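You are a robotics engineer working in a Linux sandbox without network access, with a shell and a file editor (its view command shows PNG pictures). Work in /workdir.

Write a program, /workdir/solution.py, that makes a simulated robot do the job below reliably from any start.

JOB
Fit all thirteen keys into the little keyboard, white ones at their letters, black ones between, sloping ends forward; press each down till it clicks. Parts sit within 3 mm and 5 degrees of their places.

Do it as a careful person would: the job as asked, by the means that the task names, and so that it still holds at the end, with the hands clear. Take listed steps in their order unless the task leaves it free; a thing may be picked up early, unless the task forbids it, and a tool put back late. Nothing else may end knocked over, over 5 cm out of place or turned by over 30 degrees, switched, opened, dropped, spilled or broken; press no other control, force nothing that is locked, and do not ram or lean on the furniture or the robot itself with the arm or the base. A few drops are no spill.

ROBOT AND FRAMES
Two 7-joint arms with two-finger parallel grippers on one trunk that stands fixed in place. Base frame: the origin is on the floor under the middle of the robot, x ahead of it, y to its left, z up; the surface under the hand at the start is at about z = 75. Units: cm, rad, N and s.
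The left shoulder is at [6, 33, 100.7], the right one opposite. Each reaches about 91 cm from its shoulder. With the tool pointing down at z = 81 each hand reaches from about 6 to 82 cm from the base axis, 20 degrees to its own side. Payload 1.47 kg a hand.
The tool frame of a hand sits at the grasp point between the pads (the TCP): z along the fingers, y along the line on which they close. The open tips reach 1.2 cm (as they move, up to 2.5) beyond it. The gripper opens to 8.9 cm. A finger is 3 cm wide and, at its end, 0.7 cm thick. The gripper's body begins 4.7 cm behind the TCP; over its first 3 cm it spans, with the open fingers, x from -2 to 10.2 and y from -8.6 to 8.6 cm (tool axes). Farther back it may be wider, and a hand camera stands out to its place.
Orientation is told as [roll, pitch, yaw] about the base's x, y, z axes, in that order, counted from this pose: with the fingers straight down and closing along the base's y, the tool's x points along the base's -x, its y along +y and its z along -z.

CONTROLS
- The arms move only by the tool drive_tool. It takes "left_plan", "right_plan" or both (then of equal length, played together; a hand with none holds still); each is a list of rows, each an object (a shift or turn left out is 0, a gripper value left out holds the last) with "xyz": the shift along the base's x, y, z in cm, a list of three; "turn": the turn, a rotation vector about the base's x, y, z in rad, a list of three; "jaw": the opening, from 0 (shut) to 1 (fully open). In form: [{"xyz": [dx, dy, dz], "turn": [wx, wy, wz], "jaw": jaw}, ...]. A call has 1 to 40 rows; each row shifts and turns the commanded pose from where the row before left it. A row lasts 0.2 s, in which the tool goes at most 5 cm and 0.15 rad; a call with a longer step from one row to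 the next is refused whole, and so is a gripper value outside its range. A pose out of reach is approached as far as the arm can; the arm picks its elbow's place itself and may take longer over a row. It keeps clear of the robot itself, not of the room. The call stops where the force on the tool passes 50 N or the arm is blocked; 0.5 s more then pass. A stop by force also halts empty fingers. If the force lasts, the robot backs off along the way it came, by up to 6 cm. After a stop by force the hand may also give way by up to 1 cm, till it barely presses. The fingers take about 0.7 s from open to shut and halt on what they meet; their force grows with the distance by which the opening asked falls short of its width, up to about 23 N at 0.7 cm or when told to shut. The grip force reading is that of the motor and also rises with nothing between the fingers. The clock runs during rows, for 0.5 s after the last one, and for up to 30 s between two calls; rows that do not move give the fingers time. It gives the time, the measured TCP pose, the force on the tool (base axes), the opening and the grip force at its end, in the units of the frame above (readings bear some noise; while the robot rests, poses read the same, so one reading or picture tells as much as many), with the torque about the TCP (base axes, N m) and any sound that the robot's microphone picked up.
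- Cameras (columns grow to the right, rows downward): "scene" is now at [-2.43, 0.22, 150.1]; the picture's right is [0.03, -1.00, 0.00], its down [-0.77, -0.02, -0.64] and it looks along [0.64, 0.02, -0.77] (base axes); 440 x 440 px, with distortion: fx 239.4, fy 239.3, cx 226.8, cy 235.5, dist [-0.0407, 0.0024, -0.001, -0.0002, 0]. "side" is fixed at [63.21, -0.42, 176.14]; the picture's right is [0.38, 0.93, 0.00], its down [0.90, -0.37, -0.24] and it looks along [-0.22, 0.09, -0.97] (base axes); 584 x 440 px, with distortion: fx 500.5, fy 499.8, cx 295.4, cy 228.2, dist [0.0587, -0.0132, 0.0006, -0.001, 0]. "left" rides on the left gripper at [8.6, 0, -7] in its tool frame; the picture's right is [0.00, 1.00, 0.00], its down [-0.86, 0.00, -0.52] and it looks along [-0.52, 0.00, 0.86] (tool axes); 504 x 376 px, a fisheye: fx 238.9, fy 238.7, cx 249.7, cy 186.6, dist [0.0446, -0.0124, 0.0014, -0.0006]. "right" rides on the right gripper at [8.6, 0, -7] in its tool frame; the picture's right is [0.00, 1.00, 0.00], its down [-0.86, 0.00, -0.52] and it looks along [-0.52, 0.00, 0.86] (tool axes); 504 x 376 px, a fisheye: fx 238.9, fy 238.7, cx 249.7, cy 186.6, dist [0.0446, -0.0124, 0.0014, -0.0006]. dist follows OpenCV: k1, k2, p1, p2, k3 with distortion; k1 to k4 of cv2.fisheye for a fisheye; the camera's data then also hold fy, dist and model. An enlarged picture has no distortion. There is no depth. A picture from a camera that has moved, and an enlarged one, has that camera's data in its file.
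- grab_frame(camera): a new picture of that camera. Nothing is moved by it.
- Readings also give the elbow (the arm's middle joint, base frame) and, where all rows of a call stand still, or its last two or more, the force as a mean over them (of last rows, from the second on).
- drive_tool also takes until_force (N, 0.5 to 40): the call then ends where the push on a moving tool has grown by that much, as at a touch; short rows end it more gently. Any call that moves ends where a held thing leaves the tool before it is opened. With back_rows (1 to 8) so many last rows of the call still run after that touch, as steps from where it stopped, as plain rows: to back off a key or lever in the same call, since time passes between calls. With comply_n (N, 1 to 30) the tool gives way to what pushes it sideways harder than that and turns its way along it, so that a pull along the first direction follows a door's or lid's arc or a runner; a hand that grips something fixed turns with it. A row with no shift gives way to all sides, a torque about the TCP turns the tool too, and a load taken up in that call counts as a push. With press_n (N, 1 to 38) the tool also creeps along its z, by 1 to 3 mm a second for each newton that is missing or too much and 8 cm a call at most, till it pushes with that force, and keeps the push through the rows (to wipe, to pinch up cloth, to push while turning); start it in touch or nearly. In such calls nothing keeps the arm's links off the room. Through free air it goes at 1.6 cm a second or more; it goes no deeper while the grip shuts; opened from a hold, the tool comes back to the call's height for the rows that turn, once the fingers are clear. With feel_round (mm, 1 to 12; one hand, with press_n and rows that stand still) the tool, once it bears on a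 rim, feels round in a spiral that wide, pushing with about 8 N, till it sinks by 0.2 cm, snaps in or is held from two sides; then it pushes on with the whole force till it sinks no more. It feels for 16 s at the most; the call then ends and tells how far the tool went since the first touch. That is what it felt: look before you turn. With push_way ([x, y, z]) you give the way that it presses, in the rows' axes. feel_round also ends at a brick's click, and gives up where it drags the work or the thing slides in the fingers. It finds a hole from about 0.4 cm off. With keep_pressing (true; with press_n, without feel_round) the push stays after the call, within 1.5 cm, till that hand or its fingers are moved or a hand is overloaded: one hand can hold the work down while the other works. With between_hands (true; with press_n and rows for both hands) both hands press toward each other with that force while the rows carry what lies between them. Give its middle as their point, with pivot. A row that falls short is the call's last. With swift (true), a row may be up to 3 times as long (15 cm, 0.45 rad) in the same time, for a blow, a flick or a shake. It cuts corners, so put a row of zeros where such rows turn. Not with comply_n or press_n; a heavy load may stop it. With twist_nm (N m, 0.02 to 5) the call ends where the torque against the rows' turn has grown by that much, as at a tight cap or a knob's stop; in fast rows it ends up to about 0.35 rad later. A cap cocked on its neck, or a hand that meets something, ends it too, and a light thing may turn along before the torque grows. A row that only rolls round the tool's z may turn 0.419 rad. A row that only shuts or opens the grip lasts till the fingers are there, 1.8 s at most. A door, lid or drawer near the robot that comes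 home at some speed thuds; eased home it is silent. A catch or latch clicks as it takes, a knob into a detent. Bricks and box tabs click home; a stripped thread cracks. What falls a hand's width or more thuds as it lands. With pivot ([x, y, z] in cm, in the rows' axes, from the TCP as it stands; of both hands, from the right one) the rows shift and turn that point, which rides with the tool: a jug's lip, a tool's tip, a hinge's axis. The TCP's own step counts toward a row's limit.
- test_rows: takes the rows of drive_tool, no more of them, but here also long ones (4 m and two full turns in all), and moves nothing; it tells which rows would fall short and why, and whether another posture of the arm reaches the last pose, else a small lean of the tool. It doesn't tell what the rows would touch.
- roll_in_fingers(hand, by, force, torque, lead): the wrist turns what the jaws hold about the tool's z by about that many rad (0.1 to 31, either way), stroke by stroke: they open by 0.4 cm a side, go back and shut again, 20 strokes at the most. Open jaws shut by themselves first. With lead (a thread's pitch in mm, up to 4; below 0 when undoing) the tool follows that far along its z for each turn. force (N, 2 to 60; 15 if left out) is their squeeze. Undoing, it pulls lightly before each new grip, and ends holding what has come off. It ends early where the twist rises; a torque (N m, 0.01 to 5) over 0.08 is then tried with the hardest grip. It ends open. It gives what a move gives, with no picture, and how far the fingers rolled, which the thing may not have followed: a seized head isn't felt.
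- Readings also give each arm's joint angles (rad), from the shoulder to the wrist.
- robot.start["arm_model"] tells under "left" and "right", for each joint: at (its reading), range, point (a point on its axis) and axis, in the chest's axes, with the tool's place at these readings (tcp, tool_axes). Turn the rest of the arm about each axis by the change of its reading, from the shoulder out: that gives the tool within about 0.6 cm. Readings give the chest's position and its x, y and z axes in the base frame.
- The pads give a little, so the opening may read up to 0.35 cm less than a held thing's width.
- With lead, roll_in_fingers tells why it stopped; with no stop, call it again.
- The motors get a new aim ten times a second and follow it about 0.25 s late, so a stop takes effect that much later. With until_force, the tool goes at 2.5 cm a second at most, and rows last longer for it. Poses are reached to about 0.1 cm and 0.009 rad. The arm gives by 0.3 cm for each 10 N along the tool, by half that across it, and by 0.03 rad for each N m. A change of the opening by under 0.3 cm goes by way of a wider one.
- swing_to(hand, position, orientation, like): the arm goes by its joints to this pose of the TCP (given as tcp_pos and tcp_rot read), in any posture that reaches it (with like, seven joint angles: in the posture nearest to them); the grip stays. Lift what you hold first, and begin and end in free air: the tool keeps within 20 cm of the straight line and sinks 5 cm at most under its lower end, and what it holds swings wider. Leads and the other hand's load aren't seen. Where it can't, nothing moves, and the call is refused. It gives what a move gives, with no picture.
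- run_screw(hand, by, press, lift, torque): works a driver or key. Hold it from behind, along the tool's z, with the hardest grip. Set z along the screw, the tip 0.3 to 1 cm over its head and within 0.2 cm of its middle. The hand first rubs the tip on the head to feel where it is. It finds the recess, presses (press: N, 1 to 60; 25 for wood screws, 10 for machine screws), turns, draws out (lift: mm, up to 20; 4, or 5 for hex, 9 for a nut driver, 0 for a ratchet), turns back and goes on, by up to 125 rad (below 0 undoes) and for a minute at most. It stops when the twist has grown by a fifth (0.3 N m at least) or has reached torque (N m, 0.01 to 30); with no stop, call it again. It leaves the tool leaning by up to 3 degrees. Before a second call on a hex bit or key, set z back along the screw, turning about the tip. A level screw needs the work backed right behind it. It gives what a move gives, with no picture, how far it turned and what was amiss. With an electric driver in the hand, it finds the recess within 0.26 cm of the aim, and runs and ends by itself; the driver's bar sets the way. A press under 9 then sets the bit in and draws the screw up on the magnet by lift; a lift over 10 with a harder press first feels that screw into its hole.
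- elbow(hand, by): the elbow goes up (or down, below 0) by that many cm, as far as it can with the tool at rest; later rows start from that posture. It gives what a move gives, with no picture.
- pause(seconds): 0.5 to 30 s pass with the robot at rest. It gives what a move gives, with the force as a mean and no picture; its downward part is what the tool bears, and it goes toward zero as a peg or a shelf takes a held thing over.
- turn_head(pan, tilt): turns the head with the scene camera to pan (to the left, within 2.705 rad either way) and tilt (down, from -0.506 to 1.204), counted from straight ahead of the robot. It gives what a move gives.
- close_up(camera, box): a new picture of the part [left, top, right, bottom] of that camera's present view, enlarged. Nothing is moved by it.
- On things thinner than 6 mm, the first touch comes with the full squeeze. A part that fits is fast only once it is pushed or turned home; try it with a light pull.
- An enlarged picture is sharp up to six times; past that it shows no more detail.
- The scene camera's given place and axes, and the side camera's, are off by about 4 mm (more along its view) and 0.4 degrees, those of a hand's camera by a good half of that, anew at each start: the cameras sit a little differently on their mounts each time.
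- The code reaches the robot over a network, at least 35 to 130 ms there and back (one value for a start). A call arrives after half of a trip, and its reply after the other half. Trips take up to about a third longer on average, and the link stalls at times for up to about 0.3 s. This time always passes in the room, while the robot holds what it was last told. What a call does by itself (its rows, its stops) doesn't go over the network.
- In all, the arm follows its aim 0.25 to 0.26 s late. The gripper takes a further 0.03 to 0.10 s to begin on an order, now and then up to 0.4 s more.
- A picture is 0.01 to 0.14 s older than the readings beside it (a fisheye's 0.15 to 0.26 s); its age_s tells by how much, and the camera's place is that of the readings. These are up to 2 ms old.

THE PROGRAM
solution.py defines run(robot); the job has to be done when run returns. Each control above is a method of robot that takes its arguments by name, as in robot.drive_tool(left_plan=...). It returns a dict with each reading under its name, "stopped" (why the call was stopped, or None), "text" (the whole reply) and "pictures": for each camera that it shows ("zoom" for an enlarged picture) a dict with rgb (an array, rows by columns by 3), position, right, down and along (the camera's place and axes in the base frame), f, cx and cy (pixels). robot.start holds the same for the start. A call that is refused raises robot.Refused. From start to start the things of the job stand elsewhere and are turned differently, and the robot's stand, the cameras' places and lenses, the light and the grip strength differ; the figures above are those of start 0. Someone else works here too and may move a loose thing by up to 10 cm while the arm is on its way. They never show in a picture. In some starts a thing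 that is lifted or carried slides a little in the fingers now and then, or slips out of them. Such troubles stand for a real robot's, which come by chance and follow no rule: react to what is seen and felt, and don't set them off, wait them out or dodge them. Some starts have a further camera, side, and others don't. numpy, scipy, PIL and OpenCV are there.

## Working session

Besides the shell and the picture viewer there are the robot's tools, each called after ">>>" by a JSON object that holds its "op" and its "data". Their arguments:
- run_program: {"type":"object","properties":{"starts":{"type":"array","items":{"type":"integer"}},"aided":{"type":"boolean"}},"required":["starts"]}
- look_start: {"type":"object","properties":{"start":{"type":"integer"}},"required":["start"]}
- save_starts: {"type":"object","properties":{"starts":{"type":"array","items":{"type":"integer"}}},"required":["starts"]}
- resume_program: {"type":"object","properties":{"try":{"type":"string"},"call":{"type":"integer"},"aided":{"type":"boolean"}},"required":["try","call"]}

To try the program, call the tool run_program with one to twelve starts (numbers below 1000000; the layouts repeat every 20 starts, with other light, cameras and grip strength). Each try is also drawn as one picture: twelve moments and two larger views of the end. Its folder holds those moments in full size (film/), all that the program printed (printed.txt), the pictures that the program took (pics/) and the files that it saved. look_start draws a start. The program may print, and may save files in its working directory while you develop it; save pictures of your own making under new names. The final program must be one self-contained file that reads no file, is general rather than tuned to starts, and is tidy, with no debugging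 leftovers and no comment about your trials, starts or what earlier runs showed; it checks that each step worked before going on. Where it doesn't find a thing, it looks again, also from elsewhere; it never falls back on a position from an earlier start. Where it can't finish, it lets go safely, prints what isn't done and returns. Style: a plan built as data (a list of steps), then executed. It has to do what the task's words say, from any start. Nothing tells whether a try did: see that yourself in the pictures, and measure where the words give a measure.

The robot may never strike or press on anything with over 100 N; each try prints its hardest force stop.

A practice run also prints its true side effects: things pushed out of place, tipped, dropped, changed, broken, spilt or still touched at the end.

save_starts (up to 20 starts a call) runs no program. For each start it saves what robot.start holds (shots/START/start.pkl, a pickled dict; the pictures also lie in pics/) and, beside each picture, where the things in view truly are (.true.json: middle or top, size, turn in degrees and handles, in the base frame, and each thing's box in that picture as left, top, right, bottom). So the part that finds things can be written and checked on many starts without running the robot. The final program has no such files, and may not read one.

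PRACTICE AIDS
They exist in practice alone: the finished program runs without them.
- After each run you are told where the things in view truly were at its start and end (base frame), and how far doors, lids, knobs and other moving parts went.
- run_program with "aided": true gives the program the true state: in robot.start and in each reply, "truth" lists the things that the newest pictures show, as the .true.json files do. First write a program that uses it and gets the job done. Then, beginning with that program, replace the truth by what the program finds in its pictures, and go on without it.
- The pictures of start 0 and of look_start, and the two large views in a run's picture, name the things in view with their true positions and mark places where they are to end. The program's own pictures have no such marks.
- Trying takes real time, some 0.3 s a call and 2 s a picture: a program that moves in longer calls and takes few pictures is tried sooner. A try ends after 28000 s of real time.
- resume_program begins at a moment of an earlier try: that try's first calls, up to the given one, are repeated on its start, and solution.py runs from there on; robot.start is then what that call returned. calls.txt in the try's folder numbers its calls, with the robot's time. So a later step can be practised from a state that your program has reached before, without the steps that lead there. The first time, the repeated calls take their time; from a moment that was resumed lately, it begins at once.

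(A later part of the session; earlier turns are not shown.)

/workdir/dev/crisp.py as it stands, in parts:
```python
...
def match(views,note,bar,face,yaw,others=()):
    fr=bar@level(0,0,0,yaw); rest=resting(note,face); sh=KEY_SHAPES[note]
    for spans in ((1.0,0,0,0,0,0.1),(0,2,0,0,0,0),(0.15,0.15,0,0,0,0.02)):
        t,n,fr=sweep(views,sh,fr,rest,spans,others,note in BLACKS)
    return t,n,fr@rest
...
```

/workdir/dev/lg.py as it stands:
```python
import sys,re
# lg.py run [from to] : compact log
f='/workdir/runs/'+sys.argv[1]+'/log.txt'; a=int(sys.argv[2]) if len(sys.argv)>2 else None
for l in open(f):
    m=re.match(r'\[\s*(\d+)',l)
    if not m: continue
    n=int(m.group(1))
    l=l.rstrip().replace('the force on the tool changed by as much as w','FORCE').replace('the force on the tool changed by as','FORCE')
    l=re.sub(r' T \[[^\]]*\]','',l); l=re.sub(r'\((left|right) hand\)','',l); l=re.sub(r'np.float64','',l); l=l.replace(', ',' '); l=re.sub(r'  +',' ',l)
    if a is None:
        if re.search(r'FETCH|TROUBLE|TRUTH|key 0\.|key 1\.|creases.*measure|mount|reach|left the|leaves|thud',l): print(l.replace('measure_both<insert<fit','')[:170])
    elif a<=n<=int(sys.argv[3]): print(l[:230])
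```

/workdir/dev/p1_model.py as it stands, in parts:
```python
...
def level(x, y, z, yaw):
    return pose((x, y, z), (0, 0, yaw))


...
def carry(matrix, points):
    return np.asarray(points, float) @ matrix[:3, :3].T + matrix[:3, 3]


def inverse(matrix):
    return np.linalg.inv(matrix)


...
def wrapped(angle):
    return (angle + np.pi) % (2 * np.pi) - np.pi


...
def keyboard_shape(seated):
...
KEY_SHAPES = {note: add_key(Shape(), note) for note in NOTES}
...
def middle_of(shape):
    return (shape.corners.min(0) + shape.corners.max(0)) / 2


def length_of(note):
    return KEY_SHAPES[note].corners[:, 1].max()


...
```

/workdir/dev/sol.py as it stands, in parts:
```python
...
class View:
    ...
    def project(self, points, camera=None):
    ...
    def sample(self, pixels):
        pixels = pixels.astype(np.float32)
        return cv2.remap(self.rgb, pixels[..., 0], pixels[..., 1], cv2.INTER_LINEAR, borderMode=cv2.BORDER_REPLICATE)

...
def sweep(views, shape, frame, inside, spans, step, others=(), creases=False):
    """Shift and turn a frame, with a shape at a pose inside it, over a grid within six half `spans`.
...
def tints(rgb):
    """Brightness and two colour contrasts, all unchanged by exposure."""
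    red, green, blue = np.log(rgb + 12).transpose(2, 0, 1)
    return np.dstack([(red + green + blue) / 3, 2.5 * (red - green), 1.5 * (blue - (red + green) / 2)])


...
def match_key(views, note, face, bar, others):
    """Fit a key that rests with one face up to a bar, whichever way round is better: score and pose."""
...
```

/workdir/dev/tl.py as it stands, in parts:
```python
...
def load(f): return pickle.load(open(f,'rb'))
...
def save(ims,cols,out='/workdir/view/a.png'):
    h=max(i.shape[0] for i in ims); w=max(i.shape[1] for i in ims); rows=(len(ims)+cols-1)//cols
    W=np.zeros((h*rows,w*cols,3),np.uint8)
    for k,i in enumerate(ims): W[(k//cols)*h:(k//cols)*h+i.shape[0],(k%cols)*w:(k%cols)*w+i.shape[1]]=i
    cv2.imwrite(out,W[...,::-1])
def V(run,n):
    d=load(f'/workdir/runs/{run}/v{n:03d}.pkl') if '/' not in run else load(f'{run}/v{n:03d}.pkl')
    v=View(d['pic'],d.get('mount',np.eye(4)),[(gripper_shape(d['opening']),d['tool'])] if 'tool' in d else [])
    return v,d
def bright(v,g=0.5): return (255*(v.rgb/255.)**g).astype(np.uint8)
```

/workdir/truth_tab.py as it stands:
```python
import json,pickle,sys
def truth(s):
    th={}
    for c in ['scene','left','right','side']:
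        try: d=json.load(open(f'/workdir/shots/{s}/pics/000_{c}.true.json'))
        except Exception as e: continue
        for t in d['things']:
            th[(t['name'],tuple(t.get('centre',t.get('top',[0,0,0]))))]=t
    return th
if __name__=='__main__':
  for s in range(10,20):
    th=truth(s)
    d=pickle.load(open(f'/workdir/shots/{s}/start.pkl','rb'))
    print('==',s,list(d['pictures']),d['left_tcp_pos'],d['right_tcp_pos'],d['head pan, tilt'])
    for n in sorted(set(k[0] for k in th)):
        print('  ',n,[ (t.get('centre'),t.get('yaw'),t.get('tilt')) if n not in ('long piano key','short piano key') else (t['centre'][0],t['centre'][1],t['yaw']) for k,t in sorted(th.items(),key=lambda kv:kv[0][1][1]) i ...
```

>>> {"op": "run_program", "data": {"starts": [60,59], "aided": true}}

```text
start 60: the program ran to its end; ended at 907 s after 483 calls; force stops 0; side effects: none; picture: runs/011_start60/film.png
truly, at the start (base frame, cm): little keyboard middle [49.8, 3.0, 77.8], turned -90.0 degrees; long piano key middle [43.6, -24.0, 76.7], turned -86.0 degrees; long piano key middle [43.6, 24.5, 76.7], turned -93.0 degrees; long piano key middle [43.6, -13.0, 76.7], turned -88.0 degrees; long piano key middle [45.2, 35.7, 76.7], turned 96.0 degrees; long piano key middle [43.6, -29.5, 76.7], turned -92.0 degrees; long piano key middle [43.6, 19.0, 76.7], turned -92.0 degrees; long piano key middle [43.6, 30.0, 76.7], turned -89.0 degrees; long piano key middle [43.6, -18.5, 76.7], turned -93.0 degrees; short piano key middle [58.5, 30.0, 77.2], turned -85.0 degrees; short piano key middle [58.5, -14.5, 77.2], turned -94.0 degrees; short piano key middle [58.5, 20.5, 77.2], turned -96.0 degrees; short piano key middle [58.5, -19.5,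 77.2], turned -87.0 degrees; short piano key middle [58.5, -24.5, 77.2], turned -92.0 degrees; work board middle [49.3, 3.0, 75.4], turned -90.0 degrees; tumbler middle [76.0, -25.0, 79.6], turned -90.0 degrees
truly, at the end (base frame, cm): little keyboard middle [49.8, 3.0, 77.8], turned -90.0 degrees; long piano key middle [48.3, 11.2, 78.8], turned -90.0 degrees; long piano key middle [48.3, 8.9, 78.8], turned -90.0 degrees; long piano key middle [48.3, 6.5, 78.8], turned -90.0 degrees; long piano key middle [48.3, 4.2, 78.8], turned -90.0 degrees; long piano key middle [48.3, 1.8, 78.8], turned -90.0 degrees; long piano key middle [48.3, -0.5, 78.8], turned -90.0 degrees; long piano key middle [48.3, -2.9, 78.8], turned -90.0 degrees; long piano key middle [48.3, -5.2, 78.8], turned -90.0 degrees; short piano key middle [50.8, 10.3, 79.4], turned -90.0 degrees; short piano key middle [50.8, 7.5, 79.4], turned -90.0 degrees; short piano key middle [50.8, -2.0, 79.4], turned -90.0 degrees; short piano key middle [50.8, 3.3, 79.4], turned -90.0 degrees; short piano key middle [50.8, 0.6, 79.4], turned -90.0 degrees; top c key middle [66.5, 61.6, 81.0], turned to -0.0 degrees (shut 0.0, open 3.0); highest b key middle [65.7, 63.7, 81.0], turned to -0.0 degrees (shut 0.0, open 3.0)
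truly, parts that move: top c key turns from 0 (shut) to 3 (open) degrees: -0 at the start, -0 to -0 on the way, -0 at the end; highest b key turns from 0 (shut) to 3 (open) degrees: -0 at the start, -0 to -0 on the way, -0 at the end
scramble_once: the key is not where it was
All thirteen keys are in and have clicked.
robot time 907.0 calls 483 pics 121 real 1308 cpu 90

start 59: the program ran to its end; ended at 1103 s after 792 calls; force stops 0; side effects: none; picture: runs/011_start59/film.png
truly, at the start (base frame, cm): little keyboard middle [58.8, -1.7, 77.8], turned 90.0 degrees; long piano key middle [48.6, -29.0, 76.7], turned -86.0 degrees; long piano key middle [48.6, 19.5, 76.7], turned -93.0 degrees; long piano key middle [48.6, -18.0, 76.7], turned -88.0 degrees; long piano key middle [48.5, 32.0, 76.7], turned -104.0 degrees; long piano key middle [48.6, -34.5, 76.7], turned -92.0 degrees; long piano key middle [48.6, 14.0, 76.7], turned -92.0 degrees; long piano key middle [48.6, 25.0, 76.7], turned -89.0 degrees; long piano key middle [48.6, -23.5, 76.7], turned -93.0 degrees; short piano key middle [63.5, 25.0, 77.2], turned -85.0 degrees; short piano key middle [63.5, -19.5, 77.2], turned -94.0 degrees; short piano key middle [63.5, 15.5, 77.2], turned -96.0 degrees; short piano key middle [63.5, -24.5, 77.2], turned -87.0 degrees; short piano key middle [63.5, -29.5, 77.2], turned -92.0 degrees; tumbler middle [81.0, -30.0, 79.6], turned -90.0 degrees; work board middle [54.3, -2.0, 75.4], turned -90.0 degrees
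truly, at the end (base frame, cm): little keyboard middle [58.8, -1.7, 77.8], turned 90.0 degrees; long piano key middle [60.4, -9.9, 78.8], turned 90.0 degrees; long piano key middle [60.3, -7.6, 78.8], turned 90.0 degrees; long piano key middle [60.3, -5.2, 78.8], turned 90.0 degrees; long piano key middle [60.3, -2.9, 78.8], turned 90.0 degrees; long piano key middle [60.3, -0.5, 78.8], turned 90.0 degrees; long piano key middle [60.3, 1.8, 78.8], turned 90.0 degrees; long piano key middle [60.3, 4.2, 78.8], turned 90.0 degrees; long piano key middle [60.3, 6.5, 78.8], turned 90.0 degrees; short piano key middle [57.8, 3.3, 79.4], turned 90.0 degrees; short piano key middle [57.9, -2.1, 79.4], turned 90.0 degrees; short piano key middle [57.8, 0.6, 79.4], turned 90.0 degrees; short piano key middle [57.9, -6.2, 79.4], turned 90.0 degrees; short piano key middle [57.9, -9.0, 79.4], turned 90.0 degrees; highest b key middle [70.7, 58.7, 81.0], turned to -0.0 degrees (shut 0.0, open 3.0); top c key middle [71.5, 56.6, 81.0], turned to -0.0 degrees (shut 0.0, open 3.0)
truly, parts that move: highest b key turns from 0 (shut) to 3 (open) degrees: -0 at the start, -0 to -0 on the way, -0 at the end; top c key turns from 0 (shut) to 3 (open) degrees: -0 at the start, -0 to -0 on the way, -0 at the end
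scramble_once: the key slipped out of the fingers
fit_next: the key slipped out of the fingers
fit_next: the key is not where it was
fit_next: the key slipped out of the fingers
fit_next: the key slipped out of the fingers
fit_next: the key slipped out of the fingers
All thirteen keys are in and have clicked.
robot time 1103.1 calls 792 pics 425 real 1925 cpu 270
```

```bash
cd /workdir/dev; for r in 011_start60 011_start59; do echo == $r; grep -E "SCRAMBLE|TROUBLE|TRUTH|FETCH|reach|unwind" ../runs/$r/log.txt | sed 's/np.float64//g; s/, / /g' | cut -c1-150 | grep -v TRUTH; done
```

```text
== 011_start60
[ 52  81.4] SCRAMBLE D# 3 False
[ 73 140.6] SCRAMBLE F# 1 True
[ 94 196.3] SCRAMBLE F# 2 True
[115 247.1] TROUBLE the key is not where it was
[121 257.5]   l move<unwind<travel 2 [54.89 3.03 99.82] [0.004 0.141 -0.003] F [0.5 0.6 -0.2] T [-0.03 0.0 0.02] w 0.0 q [ 2.9 -0.8 -2.  -2.3]
[122 259.5]   l move<unwind<travel 7 [45.98 8.4 93.53] [0.002 0.002 -0.004] F [-0.1 0.0 0.2] T [-0.01 -0.02 -0.01] w 0.0 q [ 2.3 -0.4 -1.6 -2.2]
[125 263.7] FETCH E
[189 357.4] FETCH A
[209 388.4] FETCH high C
[228 417.6] FETCH D
[247 446.8] FETCH C
[266 477.1] FETCH B
[286 508.0] FETCH F
[304 540.3] FETCH G
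[328 586.7] FETCH D#
[387 728.6] FETCH F#
[404 753.9] FETCH C#
[422 782.8] FETCH G#
[442 818.9] FETCH A#
== 011_start59
[  4   7.8]   r move<unwind<travel 2 [63.59 -1.09 93.32] [0.0 -0.147 0.026] F [0.1 0.3 0.1] T [0.01 -0.02 0.0] w 0.0 q [ 3.  -0.9 -2.  -2.2]
[  5  10.0]   r move<unwind<travel 8 [47.15 -10.29 93.26] [-0.002 -0.004 0.023] F [0.7 0.5 -0.9] T [-0.01 -0.01 0.0] w 0.0 q [ 2.2 -0.6 -1.5 -2.2]
[ 92 140.1] SCRAMBLE A# 3 True
[ 97 150.3] TROUBLE the key slipped out of the fingers
[104 160.3] FETCH A
[186 271.2] FETCH E
[195 289.9] TROUBLE the key slipped out of the fingers
[201 296.3] FETCH D
[265 373.3] TROUBLE the key is not where it was
[272 384.6] FETCH E
[347 480.9] FETCH D
[379 535.0] FETCH high C
[393 565.5] TROUBLE the key slipped out of the fingers
[399 572.3] FETCH B
[476 662.6] FETCH high C
[495 695.4] FETCH C
[502 709.7] TROUBLE the key slipped out of the fingers
[506 714.2]   r move<unwind<travel 6 [49.89 -28.39 93.61] [0.0 0.0 0.075] F [0.0 -0.3 -0.4] T [0.01 0.0 -0.01] w 0.0 q [-1.7  0.2  1.9 -2.9]
[507 715.1]   r move<unwind<travel 2 [52.76 -28.0 93.59] [0.0 0.002 0.075] F [0.3 0.5 -1.1] T [0.04 0.02 -0.01] w 0.0 q [-1.3  0.2  1.4 -2.9]
[512 720.9] FETCH G
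[590 804.2] FETCH C
[608 836.6] FETCH F
[617 854.6] TROUBLE the key slipped out of the fingers
[624 864.6] FETCH F
[700 934.8] FETCH G#
[719 968.0] FETCH F#
[737 1001.1] FETCH D#
[754 1032.4] FETCH A#
[772 1064.9] FETCH C#
```

```bash
cd /workdir/dev; grep "ident" ../runs/011_start60/log.txt | sed 's/array//g; s/  */ /g' | cut -c1-140 | head -48
```

```text
[ 24 44.6] ident sight_keys [ 44.38 -29.08 157.08] [('G', 0.66, 0), ('C', 0.62, 0)] [([ 43.58, -29.42, -160.08])]
[ 25 44.6] ident sight_keys [ 41.38 -23.83 172.79] [('C', 0.7, 0), ('G', 0.62, 0)] [([ 43.57, -23.91, -149.37])]
[ 26 44.6] ident sight_keys [ 45.63 -18.83 157.08] [('high C', 0.8, 0), ('C', 0.59, 0)] [([ 43.59, -18.4 , -162.08])]
[ 27 44.6] ident sight_keys [ 58.13 -19.33 162.32] [('C#', 0.46, 0), ('D#', 0.46, 0)] [([ 58.44, -19.37, -151.84])]
[ 28 44.6] ident sight_keys [ 41.63 -13.58 157.08] [('E', 0.68, 0), ('B', 0.63, 0)] [([ 43.58, -12.91, -153.08])]
[ 29 44.6] ident sight_keys [ 58.13 -14.33 151.84] [('C#', 0.44, 0), ('D#', 0.44, 0)] [([ 58.43, -14.4 , -163.32])]
[ 30 44.6] ident sight_keys [ 58.38 -24.58 157.08] [('C#', 0.45, 0), ('D#', 0.45, 0)] [([ 58.49, -24.34, -160.08])]
[ 31 44.6] ident sight_keys [ 34.63 -34.58 0. ] [] []
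[ 32 44.6] ident sight_keys [ 51.38 -19.33 146.61] [] []
[ 33 44.6] ident sight_keys [ 47.13 -21.08 230.38] [] []
[ 34 44.6] ident sight_keys [ 51.38 -21.58 209.44] [] []
[ 35 44.6] ident sight_keys [ 55.38 -10.33 157.08] [] []
[ 36 44.6] ident sight_keys [ 51.88 -27.08 230.38] [] []
[ 37 44.6] ident sight_keys [ 51.88 -16.58 225.15] [] []
[ 38 44.6] ident sight_keys [ 41.63 -15.83 78.54] [] []
[ 39 44.6] ident sight_keys [37.38 -9.08 31.42] [] []
[ 42 67.7] ident sight_keys [34.63 3.67 0. ] [] []
[ 43 67.7] ident sight_keys [ 45.38 18.67 157.08] [('A', 0.68, 0), ('G', 0.55, 2)] [([ 43.78, 18.85, -160.08])]
[ 44 67.7] ident sight_keys [ 45.63 29.42 157.08] [('B', 0.62, 0), ('E', 0.58, 0)] [([ 43.68, 29.88, -155.08])]
[ 45 67.7] ident sight_keys [ 45.13 24.17 157.08] [('D', 0.63, 0), ('G', 0.56, 0)] [([ 43.73, 24.38, -161.08])]
[ 46 67.7] ident sight_keys [ 46.63 35.17 172.79] [('F', 0.64, 0), ('B', 0.5, 2)] [([ 45.2 , 35.6 , 168.79])]
[ 47 67.7] ident sight_keys [34.38 40.17 10.47] [] []
[ 48 67.7] ident sight_keys [ 58.38 29.92 167.55] [('C#', 0.4, 2), ('D#', 0.4, 2)] [([ 58.27, 30.06, -142.61])]
[ 49 67.7] ident sight_keys [ 58.63 20.42 151.84] [('C#', 0.38, 2), ('D#', 0.38, 2)] [([ 58.4 , 20.59, -168.32])]
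[ 50 67.7] ident sight_keys [ 39.63 32.17 240.86] [] []
[ 52 81.4] ident inspect<sc [ 58.4 20.59 -168.32] [('C#', 0.49, 0), ('D#', 0.49, 0)] [([ 58.67, 20.37, -166.32])]
[ 73 140.6] ident inspect<sc [ 58.43 -14.4 -163.32] [('C#', 0.59, 0), ('D#', 0.59, 0)] [([ 58.48, -14.4 , -164.32])]
[ 94 196.3] ident inspect<sc [ 56.76 -13.08 157.08] [('C#', 0.49, 1), ('D#', 0.49, 1)] [([ 56.61, -13.14, 158.08])]
[115 247.1] ident inspect<sc [ 43.58 -29.42 -160.08] [] []
[129 270.2] ident sight_keys [ 56.63 -29.33 141.37] [('C#', 0.49, 3), ('D#', 0.49, 3)] [([ 56.87, -29.44, 157.37])]
[130 270.2] ident sight_keys [ 41.88 -23.58 167.55] [('C', 0.71, 0), ('G', 0.64, 0)] [([ 43.58, -23.97, -149.61])]
[131 270.2] ident sight_keys [ 41.88 -18.33 157.08] [('high C', 0.8, 0), ('C', 0.58, 0)] [([ 43.58, -18.45, -162.08])]
[132 270.2] ident sight_keys [ 41.63 -13.58 157.08] [('E', 0.69, 0), ('B', 0.62, 0)] [([ 43.58, -12.96, -153.08])]
[133 270.2] ident sight_keys [ 58.13 -19.58 157.08] [('C#', 0.46, 0), ('D#', 0.46, 0)] [([ 58.48, -19.42, -152.08])]
[134 270.2] ident sight_keys [ 58.38 -24.58 157.08] [('C#', 0.44, 0), ('D#', 0.44, 0)] [([ 58.48, -24.39, -161.08])]
[135 270.2] ident sight_keys [ 34.38 -34.08 303.69] [] []
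[136 270.2] ident sight_keys [ 56.88 -12.83 157.08] [('C#', 0.48, 2), ('D#', 0.48, 2)] [([ 56.63, -12.98, -156.08])]
[137 270.2] ident sight_keys [ 46.13 -36.58 188.5 ] [('G', 0.68, 0), ('C', 0.65, 0)] [([ 43.02, -38.06, -137.66])]
[138 270.2] ident sight_keys [ 51.38 -26.08 68.07] [] []
[139 270.2] ident sight_keys [ 51.38 -21.58 204.2 ] [] []
[140 270.2] ident sight_keys [ 51.88 -16.08 235.62] [] []
[141 270.2] ident sight_keys [ 37.13 -10.33 57.6 ] [] []
[144 289.7] ident sight_keys [34.38 3.42 0. ] [] []
[145 289.7] ident sight_keys [ 45.38 18.67 157.08] [('A', 0.67, 0), ('G', 0.54, 2)] [([ 43.78, 18.9 , -159.08])]
[146 289.7] ident sight_keys [ 45.63 29.42 157.08] [('B', 0.62, 0), ('E', 0.57, 0)] [([ 43.68, 29.88, -154.08])]
[147 289.7] ident sight_keys [ 45.38 24.17 157.08] [('D', 0.63, 0), ('G', 0.56, 0)] [([ 43.73, 24.39, -161.08])]
[148 289.7] ident sight_keys [ 46.63 35.17 178.02] [('F', 0.62, 0), ('B', 0.49, 2)] [([ 45.17, 35.61, 169.02])]
[149 289.7] ident sight_keys [34.38 40.17 10.47] [] []
```

```bash
cd /workdir/dev; grep -E "^\[ (27|29|48|49|52|32|35) .*pic" ../runs/011_start60/log.txt | cut -c1-100; python3 - <<'EOF'
from tl import *
import re
ns=[int(re.search(r'pic (\d+)',l).group(1)) for l in open('/workdir/runs/011_start60/log.txt') if re.match(r'\[ (27|29|48|49|52|32) .*pic',l)]
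save([cv2.resize(bright(V('011_start60',n)[0],0.6),None,fx=0.75,fy=0.75) for n in ns],3)
EOF
python3 lg.py 011_start59 92 98 | cut -c1-200;  python3 lg.py 011_start59 187 196 | cut -c1-200; grep TRUTH ../runs/011_start59/log.txt | head -2 | sed 's/, / /g'| cut -c1-700
```

```text
[ 27  44.6]   pic 12 [200, 92, 278, 254] look<sight_keys<survey
[ 29  44.6]   pic 14 [239, 92, 322, 254] look<sight_keys<survey
[ 32  44.6]   pic 17 [200, 37, 287, 213] look<sight_keys<survey
[ 35  44.6]   pic 20 [269, 73, 351, 238] look<sight_keys<survey
[ 48  67.7]   pic 32 [244, 93, 319, 253] look<sight_keys<survey
[ 49  67.7]   pic 33 [179, 94, 252, 254] look<sight_keys<survey
[ 52  81.4]   pic 35 [182, 70, 308, 274] look<inspect<scramble
[ 92 140.1] pic 64 [185 75 310 277] look<inspect<scramble
[ 92 140.1] ident inspect<sc [ 63.47 24.99 -148.61] [('C#' 0.61 0) ('D#' 0.61 0)] [array([ 63.53 24.94 -147.61])]
[ 92 140.1] SCRAMBLE A# 3 True
[ 93 143.1] l move<travel<pick 2 [60.55 24.59 84.33] [0.002 0.002 0.091] F [0.3 0.3 -0.4] w 2.4 q [-0.9 1. 1.3 -2.3]
[ 94 144.5] l move<pick<turn_over 4 [60.52 24.67 81.91] [0.001 0.002 0.1] F [-0.8 -0.2 0.3] w 2.4 q [-0.8 1. 1.3 -2.3]
[ 95 146.4] l move<pick<turn_over 7 [60.57 24.68 79.66] [0.001 0.002 0.1] F [1.1 -0.3 -1.1] w 2.4 q [-0.8 1.1 1.3 -2.2]
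[ 96 147.8] l set_fingers<close_on<pick 2 [60.57 24.68 79.66] [0.001 0.0 0.1] F [0.3 -0.8 0.0] w 1.24 q [-0.8 1.1 1.3 -2.2]
[ 97 150.3] l move<rise<travel 7 [60.49 24.63 85.41] [0.001 0.002 0.1] F [0.1 1.1 -0.3] w 0.02 q [-0.9 1. 1.4 -2.3] stopped in row 7 : the held thing left the tool; the commanded pose is now the
[ 97 150.3] TROUBLE the key slipped out of the fingers
[187 272.4] l move<rise<park 3 [59.83 1.86 84.83] [-0.002 0.005 -3.133] F [0.6 0.5 -0.3] w 0.02 q [0.1 0.7 0.6 0.8]
[188 276.7] l move<park<travel 19 [32.89 44.94 97.81] [0.0 -0.002 1.021] F [-0.5 1.0 0.1] w 0.02 q [-0.6 -0.6 0.1 -2.6]
[189 279.5] r move<travel<inspect 11 [50.17 -18.26 84.2] [0.0 0.004 0.033] F [0.0 -0.3 0.3] w 3.49 q [ 0.1 0.2 0.2 -2.8]
[190 279.5] pic 125 [188 5 319 286] look<inspect<fetch
[190 279.5] ident inspect<fe [ 48.75 -17.94 -154.08] [('E' 0.76 0) ('B' 0.71 0)] [array([ 48.65 -17.94 -154.08])]
[191 282.0] r move<pick<fetch 4 [50.01 -18.46 81.97] [0.0 0.004 0.033] F [-0.3 -0.5 0.1] w 2.49 q [ 0.1 0.2 0.2 -2.8]
[192 284.4] r move<pick<fetch 9 [49.95 -18.36 78.93] [0.0 -0.005 0.031] F [-0.1 0.1 -0.1] w 2.49 q [ 0.1 0.3 0.2 -2.8]
[193 285.7] r set_fingers<close_on<pick 2 [49.95 -18.36 78.93] [0.0 -0.003 0.031] F [0.8 0.5 -0.4] w 1.34 q [ 0.1 0.3 0.2 -2.8]
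[194 287.7] r move<rise<travel 7 [49.99 -18.36 84.67] [0.0 -0.005 0.031] F [0.2 0.0 -0.2] w 1.35 q [ 0.1 0.2 0.2 -2.8]
[195 289.9] r move<travel<bring_over_pegs 26 [52.34 -14.66 84.56] [-0.005 -0.002 -0.822] F [0.5 0.0 0.8] w 0.02 q [ 0.2 0.3 0.2 -1.9] stopped in row 9 : the held thing left the tool; the commanded pos
[195 289.9] TROUBLE the key slipped out of the fingers
[ 99 151.9] TRUTH [('littl' [58.8 -1.7 77.8] 90.0 0) ('long ' [48.6 -29.0 76.7] -86.0 0) ('long ' [48.6 19.5 76.7] -93.0 0) ('long ' [48.6 -18.0 76.7] -88.0 0) ('long ' [48.5 32.0 76.7] -104.0 0) ('long ' [48.6 -34.5 76.7] -92.0 0) ('long ' [48.6 14.0 76.7] -92.0 0) ('long ' [48.6 25.0 76.7] -89.0 0) ('long ' [48.6 -23.5 76.7] -93.0 0) ('short' [63.2 24.8 77.2] -85.0 0) ('short' [63.5 -19.5 77.2] -94.0 0) ('short' [63.5 15.5 77.2] -96.0 0) ('short' [63.5 -24.5 77.2] -87.0 0) ('short' [63.5 -29.5 77.2] -92.0 0)]
[197 291.4] TRUTH [('littl' [58.8 -1.7 77.8] 90.0 0) ('long ' [48.6 -29.0 76.7] -86.0 0) ('long ' [48.6 19.5 76.7] -93.0 0) ('long ' [52.6 -15.1 76.7] -102.0 0) ('long ' [48.5 32.0 76.7] -104.0 0) ('long ' [48.6 -34.5 76.7] -92.0 0) ('long ' [48.6 25.0 76.7] -89.0 0) ('long ' [48.6 -23.5 76.7] -93.0 0) ('short' [63.2 24.8 77.2] -85.0 0) ('short' [63.5 -19.5 77.2] -94.0 0) ('short' [63.5 15.5 77.2] -96.0 0) ('short' [63.5 -24.5 77.2] -87.0 0) ('short' [63.5 -29.5 77.2] -92.0 0)]
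```

View /workdir/view/a.png

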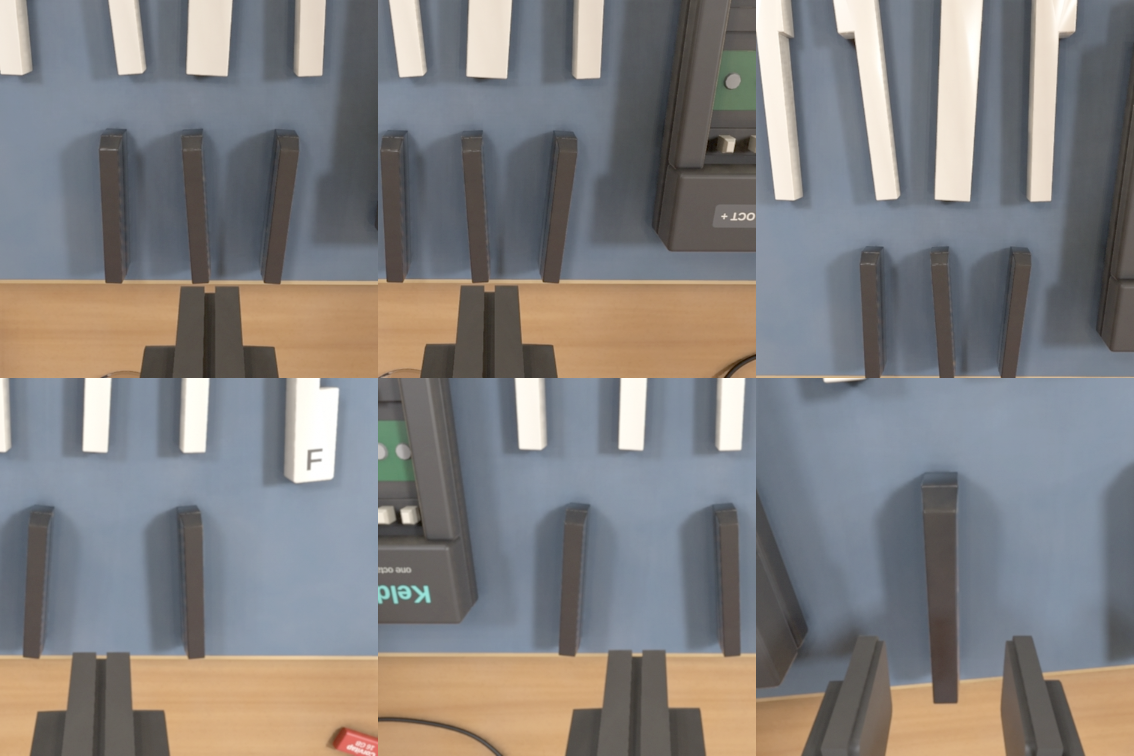

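```bash
cd /workdir/dev; awk -F'[][]' '{split($2,a," "); if (a[1]>=20 && a[1]<=91) print}' ../runs/011_start59/log.txt | grep -E "ident|overview<|C#'" | sed 's/array//g; s/  */ /g; s/, / /g' | grep -v "\[\] \[\]" | cut -c1-130; python3 lg.py 011_start59 393 393 | cut -c1-150; python3 lg.py 011_start59 502 502| cut -c1-150; python3 lg.py 011_start59 617 617| cut -c1-150;  python3 lg.py 011_start59 264 265| cut -c1-150
```

```text
[ 26 53.2] ident sight_keys [ 50.5 13.69 157.08] [('A' 0.68 0) ('G' 0.55 2)] [([ 48.75 14.01 -161.08])]
[ 27 53.2] ident sight_keys [ 50.5 19.19 146.61] [('D' 0.68 0) ('G' 0.62 0)] [([ 48.73 19.57 -162.55])]
[ 28 53.2] ident sight_keys [ 47.25 -18.31 157.08] [('E' 0.69 0) ('B' 0.63 0)] [([ 48.7  -17.9  -153.08])]
[ 29 53.2] ident sight_keys [ 63.75 15.94 151.84] [('C#' 0.5 0) ('D#' 0.5 0)] [([ 63.58 15.56 -167.32])]
[ 35 67.1] ident sight_keys [ 47. 24.44 157.08] [('B' 0.74 0) ('E' 0.7 0)] [([ 48.65 24.92 -155.08])]
[ 36 67.1] ident sight_keys [ 46.75 32.69 136.14] [('F' 0.72 0) ('C' 0.59 0)] [([ 48.51 31.87 -182.02])]
[ 37 67.1] ident sight_keys [ 63.25 24.94 167.55] [('C#' 0.49 0) ('D#' 0.49 0)] [([ 63.5  24.96 -148.61])]
[ 38 67.1] ident sight_keys [ 63.5 15.19 146.61] [('C#' 0.46 0) ('D#' 0.46 0)] [([ 63.58 15.48 -167.55])]
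[ 41 73.4] ident sight_keys [ 63.49 24.58 167.55] [('C#' 0.47 0) ('D#' 0.47 0)] [([ 63.56 24.94 -147.61])]
[ 42 73.4] ident sight_keys [ 63.74 15.08 146.61] [('C#' 0.48 0) ('D#' 0.48 0)] [([ 63.58 15.45 -166.55])]
[ 45 78.5] ident sight_keys [ 63.49 25.19 162.32] [('C#' 0.47 0) ('D#' 0.47 0)] [([ 63.41 24.93 -147.84])]
[ 46 78.5] ident sight_keys [ 63.49 15.44 146.61] [('C#' 0.43 0) ('D#' 0.43 0)] [([ 63.44 15.39 -167.55])]
[ 48 78.5] ident sight_keys [ 64.24 -18.06 162.32] [('C#' 0.44 0) ('D#' 0.44 0)] [([ 63.62 -19.49 -161.84])]
[ 53 90.6] ident sight_keys [ 63.99 -19.71 157.08] [('C#' 0.42 0) ('D#' 0.42 0)] [([ 63.6  -19.44 -164.08])]
[ 62 97.8] ident sight_keys [ 49.25 -33.91 157.08] [('G' 0.69 0) ('C' 0.63 0)] [([ 48.65 -34.43 -161.08])]
[ 63 97.8] ident sight_keys [ 46.75 -23.41 157.08] [('high C' 0.72 0) ('E' 0.51 3)] [([ 48.7  -23.43 -163.08])]
[ 64 97.8] ident sight_keys [ 48. -28.41 172.79] [('C' 0.74 0) ('G' 0.65 0)] [([ 48.69 -28.92 -150.37])]
[ 66 97.8] ident sight_keys [ 63.25 -29.66 157.08] [('C#' 0.48 0) ('D#' 0.48 0)] [([ 63.55 -29.43 -161.08])]
[ 67 97.8] ident sight_keys [ 63.25 -24.66 157.08] [('C#' 0.43 0) ('D#' 0.43 0)] [([ 63.6  -24.56 -155.08])]
[ 69 97.8] ident sight_keys [ 63.25 -17.16 162.32] [('C#' 0.55 0) ('D#' 0.55 0)] [([ 65.35 -17.45 -162.84])]
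[ 80 118.2] ident sight_keys [ 63. 25.19 167.55] [('C#' 0.5 0) ('D#' 0.5 0)] [([ 63.47 24.99 -148.61])]
[ 82 118.2] ident sight_keys [ 62.75 15.69 157.08] [('D' 0.41 2) ('C' 0.41 2)] [([ 65.94 15.38 149.08])]
[ 88 131.6] ident sight_keys [ 63. 15.28 146.61] [('C#' 0.46 0) ('D#' 0.46 0)] [([ 63.58 15.56 -167.55])]
[ 90 131.6] {'B': [48.6 24.9 -155.1] 'C': [48.7 -28.9 -150.4] 'F': [48.5 31.9 -182.0] 'high C': [48.7 -23.4 -163.1] 'E': [48.7 -17
[393 565.5] r move<travel<bring_over_pegs 25 [52.7 -14.16 84.66] [0.002 -0.002 -0.995] F [-0.4 1.7 0.1] w 0.0 q [ 0.3 0.3 0.1 -1.7] stopped in row 9 :
[393 565.5] TROUBLE the key slipped out of the fingers
[502 709.7] r move<rise<travel 7 [49.86 -28.33 84.66] [0.0 0.0 0.075] F [0.2 0.2 1.4] w 0.0 q [-0.3 0.1 0.4 -3.1]
[502 709.7] TROUBLE the key slipped out of the fingers
[617 854.6] l move<travel<bring_over_pegs 28 [52.19 22.98 85.3] [0.0 0.0 0.593] F [0.0 -1.8 0.4] w 0.01 q [-1.1 1. 1.5 -1.6] stopped in row 9 : the he
[617 854.6] TROUBLE the key slipped out of the fingers
[264 373.3] l move<travel<inspect 8 [49.97 19.56 84.31] [0.004 0.0 -0.054] F [-0.6 0.3 0.5] w 3.48 q [-1. 0.9 1.5 -2.2]
[265 373.3] pic 180 [182 8 314 288] look<inspect<fetch
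[265 373.3] ident inspect<fe [ 48.71 19.61 -162.55] [] []
[265 373.3] TROUBLE the key is not where it was
```

```bash
cd /workdir/dev; cat > ds2.py <<'EOF'
# collect (run, pic numbers, bar, truth) of each identify call
from tl import *
import re,sys,os
def collect(run):
    out=[]; pics=[]
    for l in open(f'/workdir/runs/{run}/log.txt'):
        m=re.search(r'pic (\d+) .*?(look\S*)',l)
        if m: pics=(pics if 'inspect' in m.group(2) else [])+[int(m.group(1))]*('overview' not in l and 'view_of' not in l)
        m=re.search(r'ident (\S+) \[([^\]]*)\]',l)
        if m:
            x,y,a=map(float,m.group(2).split()); pics=[p for p in pics if ('inspect' in V(run,p)[1]['where'])==('inspect' in m.group(1))][-2:]
            d=V(run,pics[-1])[1]; t=d.get('truth'); t=t['things'] if isinstance(t,dict) else t
            out.append((run,m.group(1)[:4],pics,level(x,y,d['keyboard'][2,3],a/100),[x for x in (t or []) if 'piano' in x['name'] and 'centre' in x])); pics=[]
    return out
if __name__=='__main__':
    D=load('ident.pkl') if os.path.exists('ident.pkl') else []
    for run in sys.argv[1:]: D=[o for o in D if o[0]!=run]+collect(run)
    pickle.dump(D,open('ident.pkl','wb')); print(len(D))
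EOF
python3 ds2.py 011_start59 011_start60
cat > t20.py <<'EOF'
from tl import *
def ground(v):
    c=cv2.blur(v.rgb,(3,3))[::2,::2]; b=tints(c)[...,2]
    return np.median(c[b>=np.percentile(b,90)],axis=0)
def stats(v,note,T):
    z=middle_of(KEY_SHAPES[note])[2]
    px=v.project(carry(T,np.linspace((0,.5,z),(0,length_of(note)-.5,z),30)))
    t=(tints(v.sample(px[None]))-tints(ground(v)[None,None]))[0]
    return np.median(t,0)
R={'W':[],'B':[],'F':[]}
for run,kind,pics,bar,tr in load('ident.pkl')[::2]:
    vs=[V(run,p)[0] for p in pics]; d=V(run,pics[0])[1]; oth=[(keyboard_shape(d['seated']),d['keyboard'])]
    def hit(t):
        e=carry(inverse(level(*t['centre'],np.radians(t['yaw']))),bar[:3,3]); a=wrapped(2*(np.arctan2(bar[1,0],bar[0,0])-np.radians(t['yaw'])))/2
        return abs(e[0])<1.5 and abs(e[1])<3.5 and abs(a)<.3
    h=[t for t in tr if hit(t)]; cls='F' if not h else 'W' if 'long' in h[0]['name'] else 'B'
    s,T=max((match_key(vs,'C#',f,bar,oth) for f in range(4)),key=lambda x:x[0])
    sil=sweep(vs,KEY_SHAPES['C#'],T,np.eye(4),(0.1,0.1,0,0,0,0),0.05,oth)[0]
    sw,k,Tw=max(((*match_key(vs,k,f,bar,oth),k) for f in range(1) for k in ('C','D','E','high C')),key=lambda x:x[0])[0],None,None
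    R[cls].append((s,sil,*stats(vs[0],'C#',T),sw,*ground(vs[0])))
    if cls=='F' and sil>0.4: print(run,pics,np.array(R[cls][-1]))
for k in R: print(k,len(R[k])); print(np.percentile(R[k],[0,5,50,95,100],axis=0))
EOF
python3 t20.py
```

```text
395
011_start59 [162] [  0.362   0.489   0.785   0.493  -0.515   0.255  79.     94.    115.222]
011_start59 [217] [  0.444   0.456  -0.649   0.523  -0.547   0.121  80.889  96.111 118.   ]
W 39
[[  0.231   0.235  -0.064   0.394  -0.582   0.195  59.889  67.667  78.889]
 [  0.306   0.259   0.067   0.412  -0.577   0.476  68.689  80.444  98.233]
 [  0.435   0.411   0.741   0.497  -0.524   0.664  77.667  90.889 110.333]
 [  0.506   0.512   0.813   0.563  -0.43    0.785  89.444 104.778 126.611]
 [  0.537   0.534   0.842   0.566  -0.422   0.797  91.778 107.778 132.111]]
B 58
[[  0.362   0.369  -1.506   0.249  -0.655  -0.072  60.222  70.111  82.333]
 [  0.42    0.434  -1.337   0.282  -0.598  -0.056  64.111  73.317  86.567]
 [  0.48    0.545  -0.919   0.601  -0.517   0.01   77.389  90.722 110.167]
 [  0.598   0.594  -0.667   0.74   -0.214   0.159  87.172 103.1   126.361]
 [  0.636   0.608  -0.5     0.799  -0.18    0.299  94.556 111.    133.889]]
F 101
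[[  0.      0.     -1.617   0.01   -1.324  -0.211  37.444  36.444  34.778]
 [  0.063   0.024  -0.9     0.039  -1.292  -0.177  39.889  39.111  38.889]
 [  0.169   0.119  -0.052   0.526  -0.539  -0.025  74.889  87.556 106.222]
 [  0.344   0.318   0.668   1.22   -0.032   0.241  84.444  99.444 121.778]
 [  0.444   0.489   0.834   1.326  -0.017   0.667  88.667 103.556 124.778]]
```

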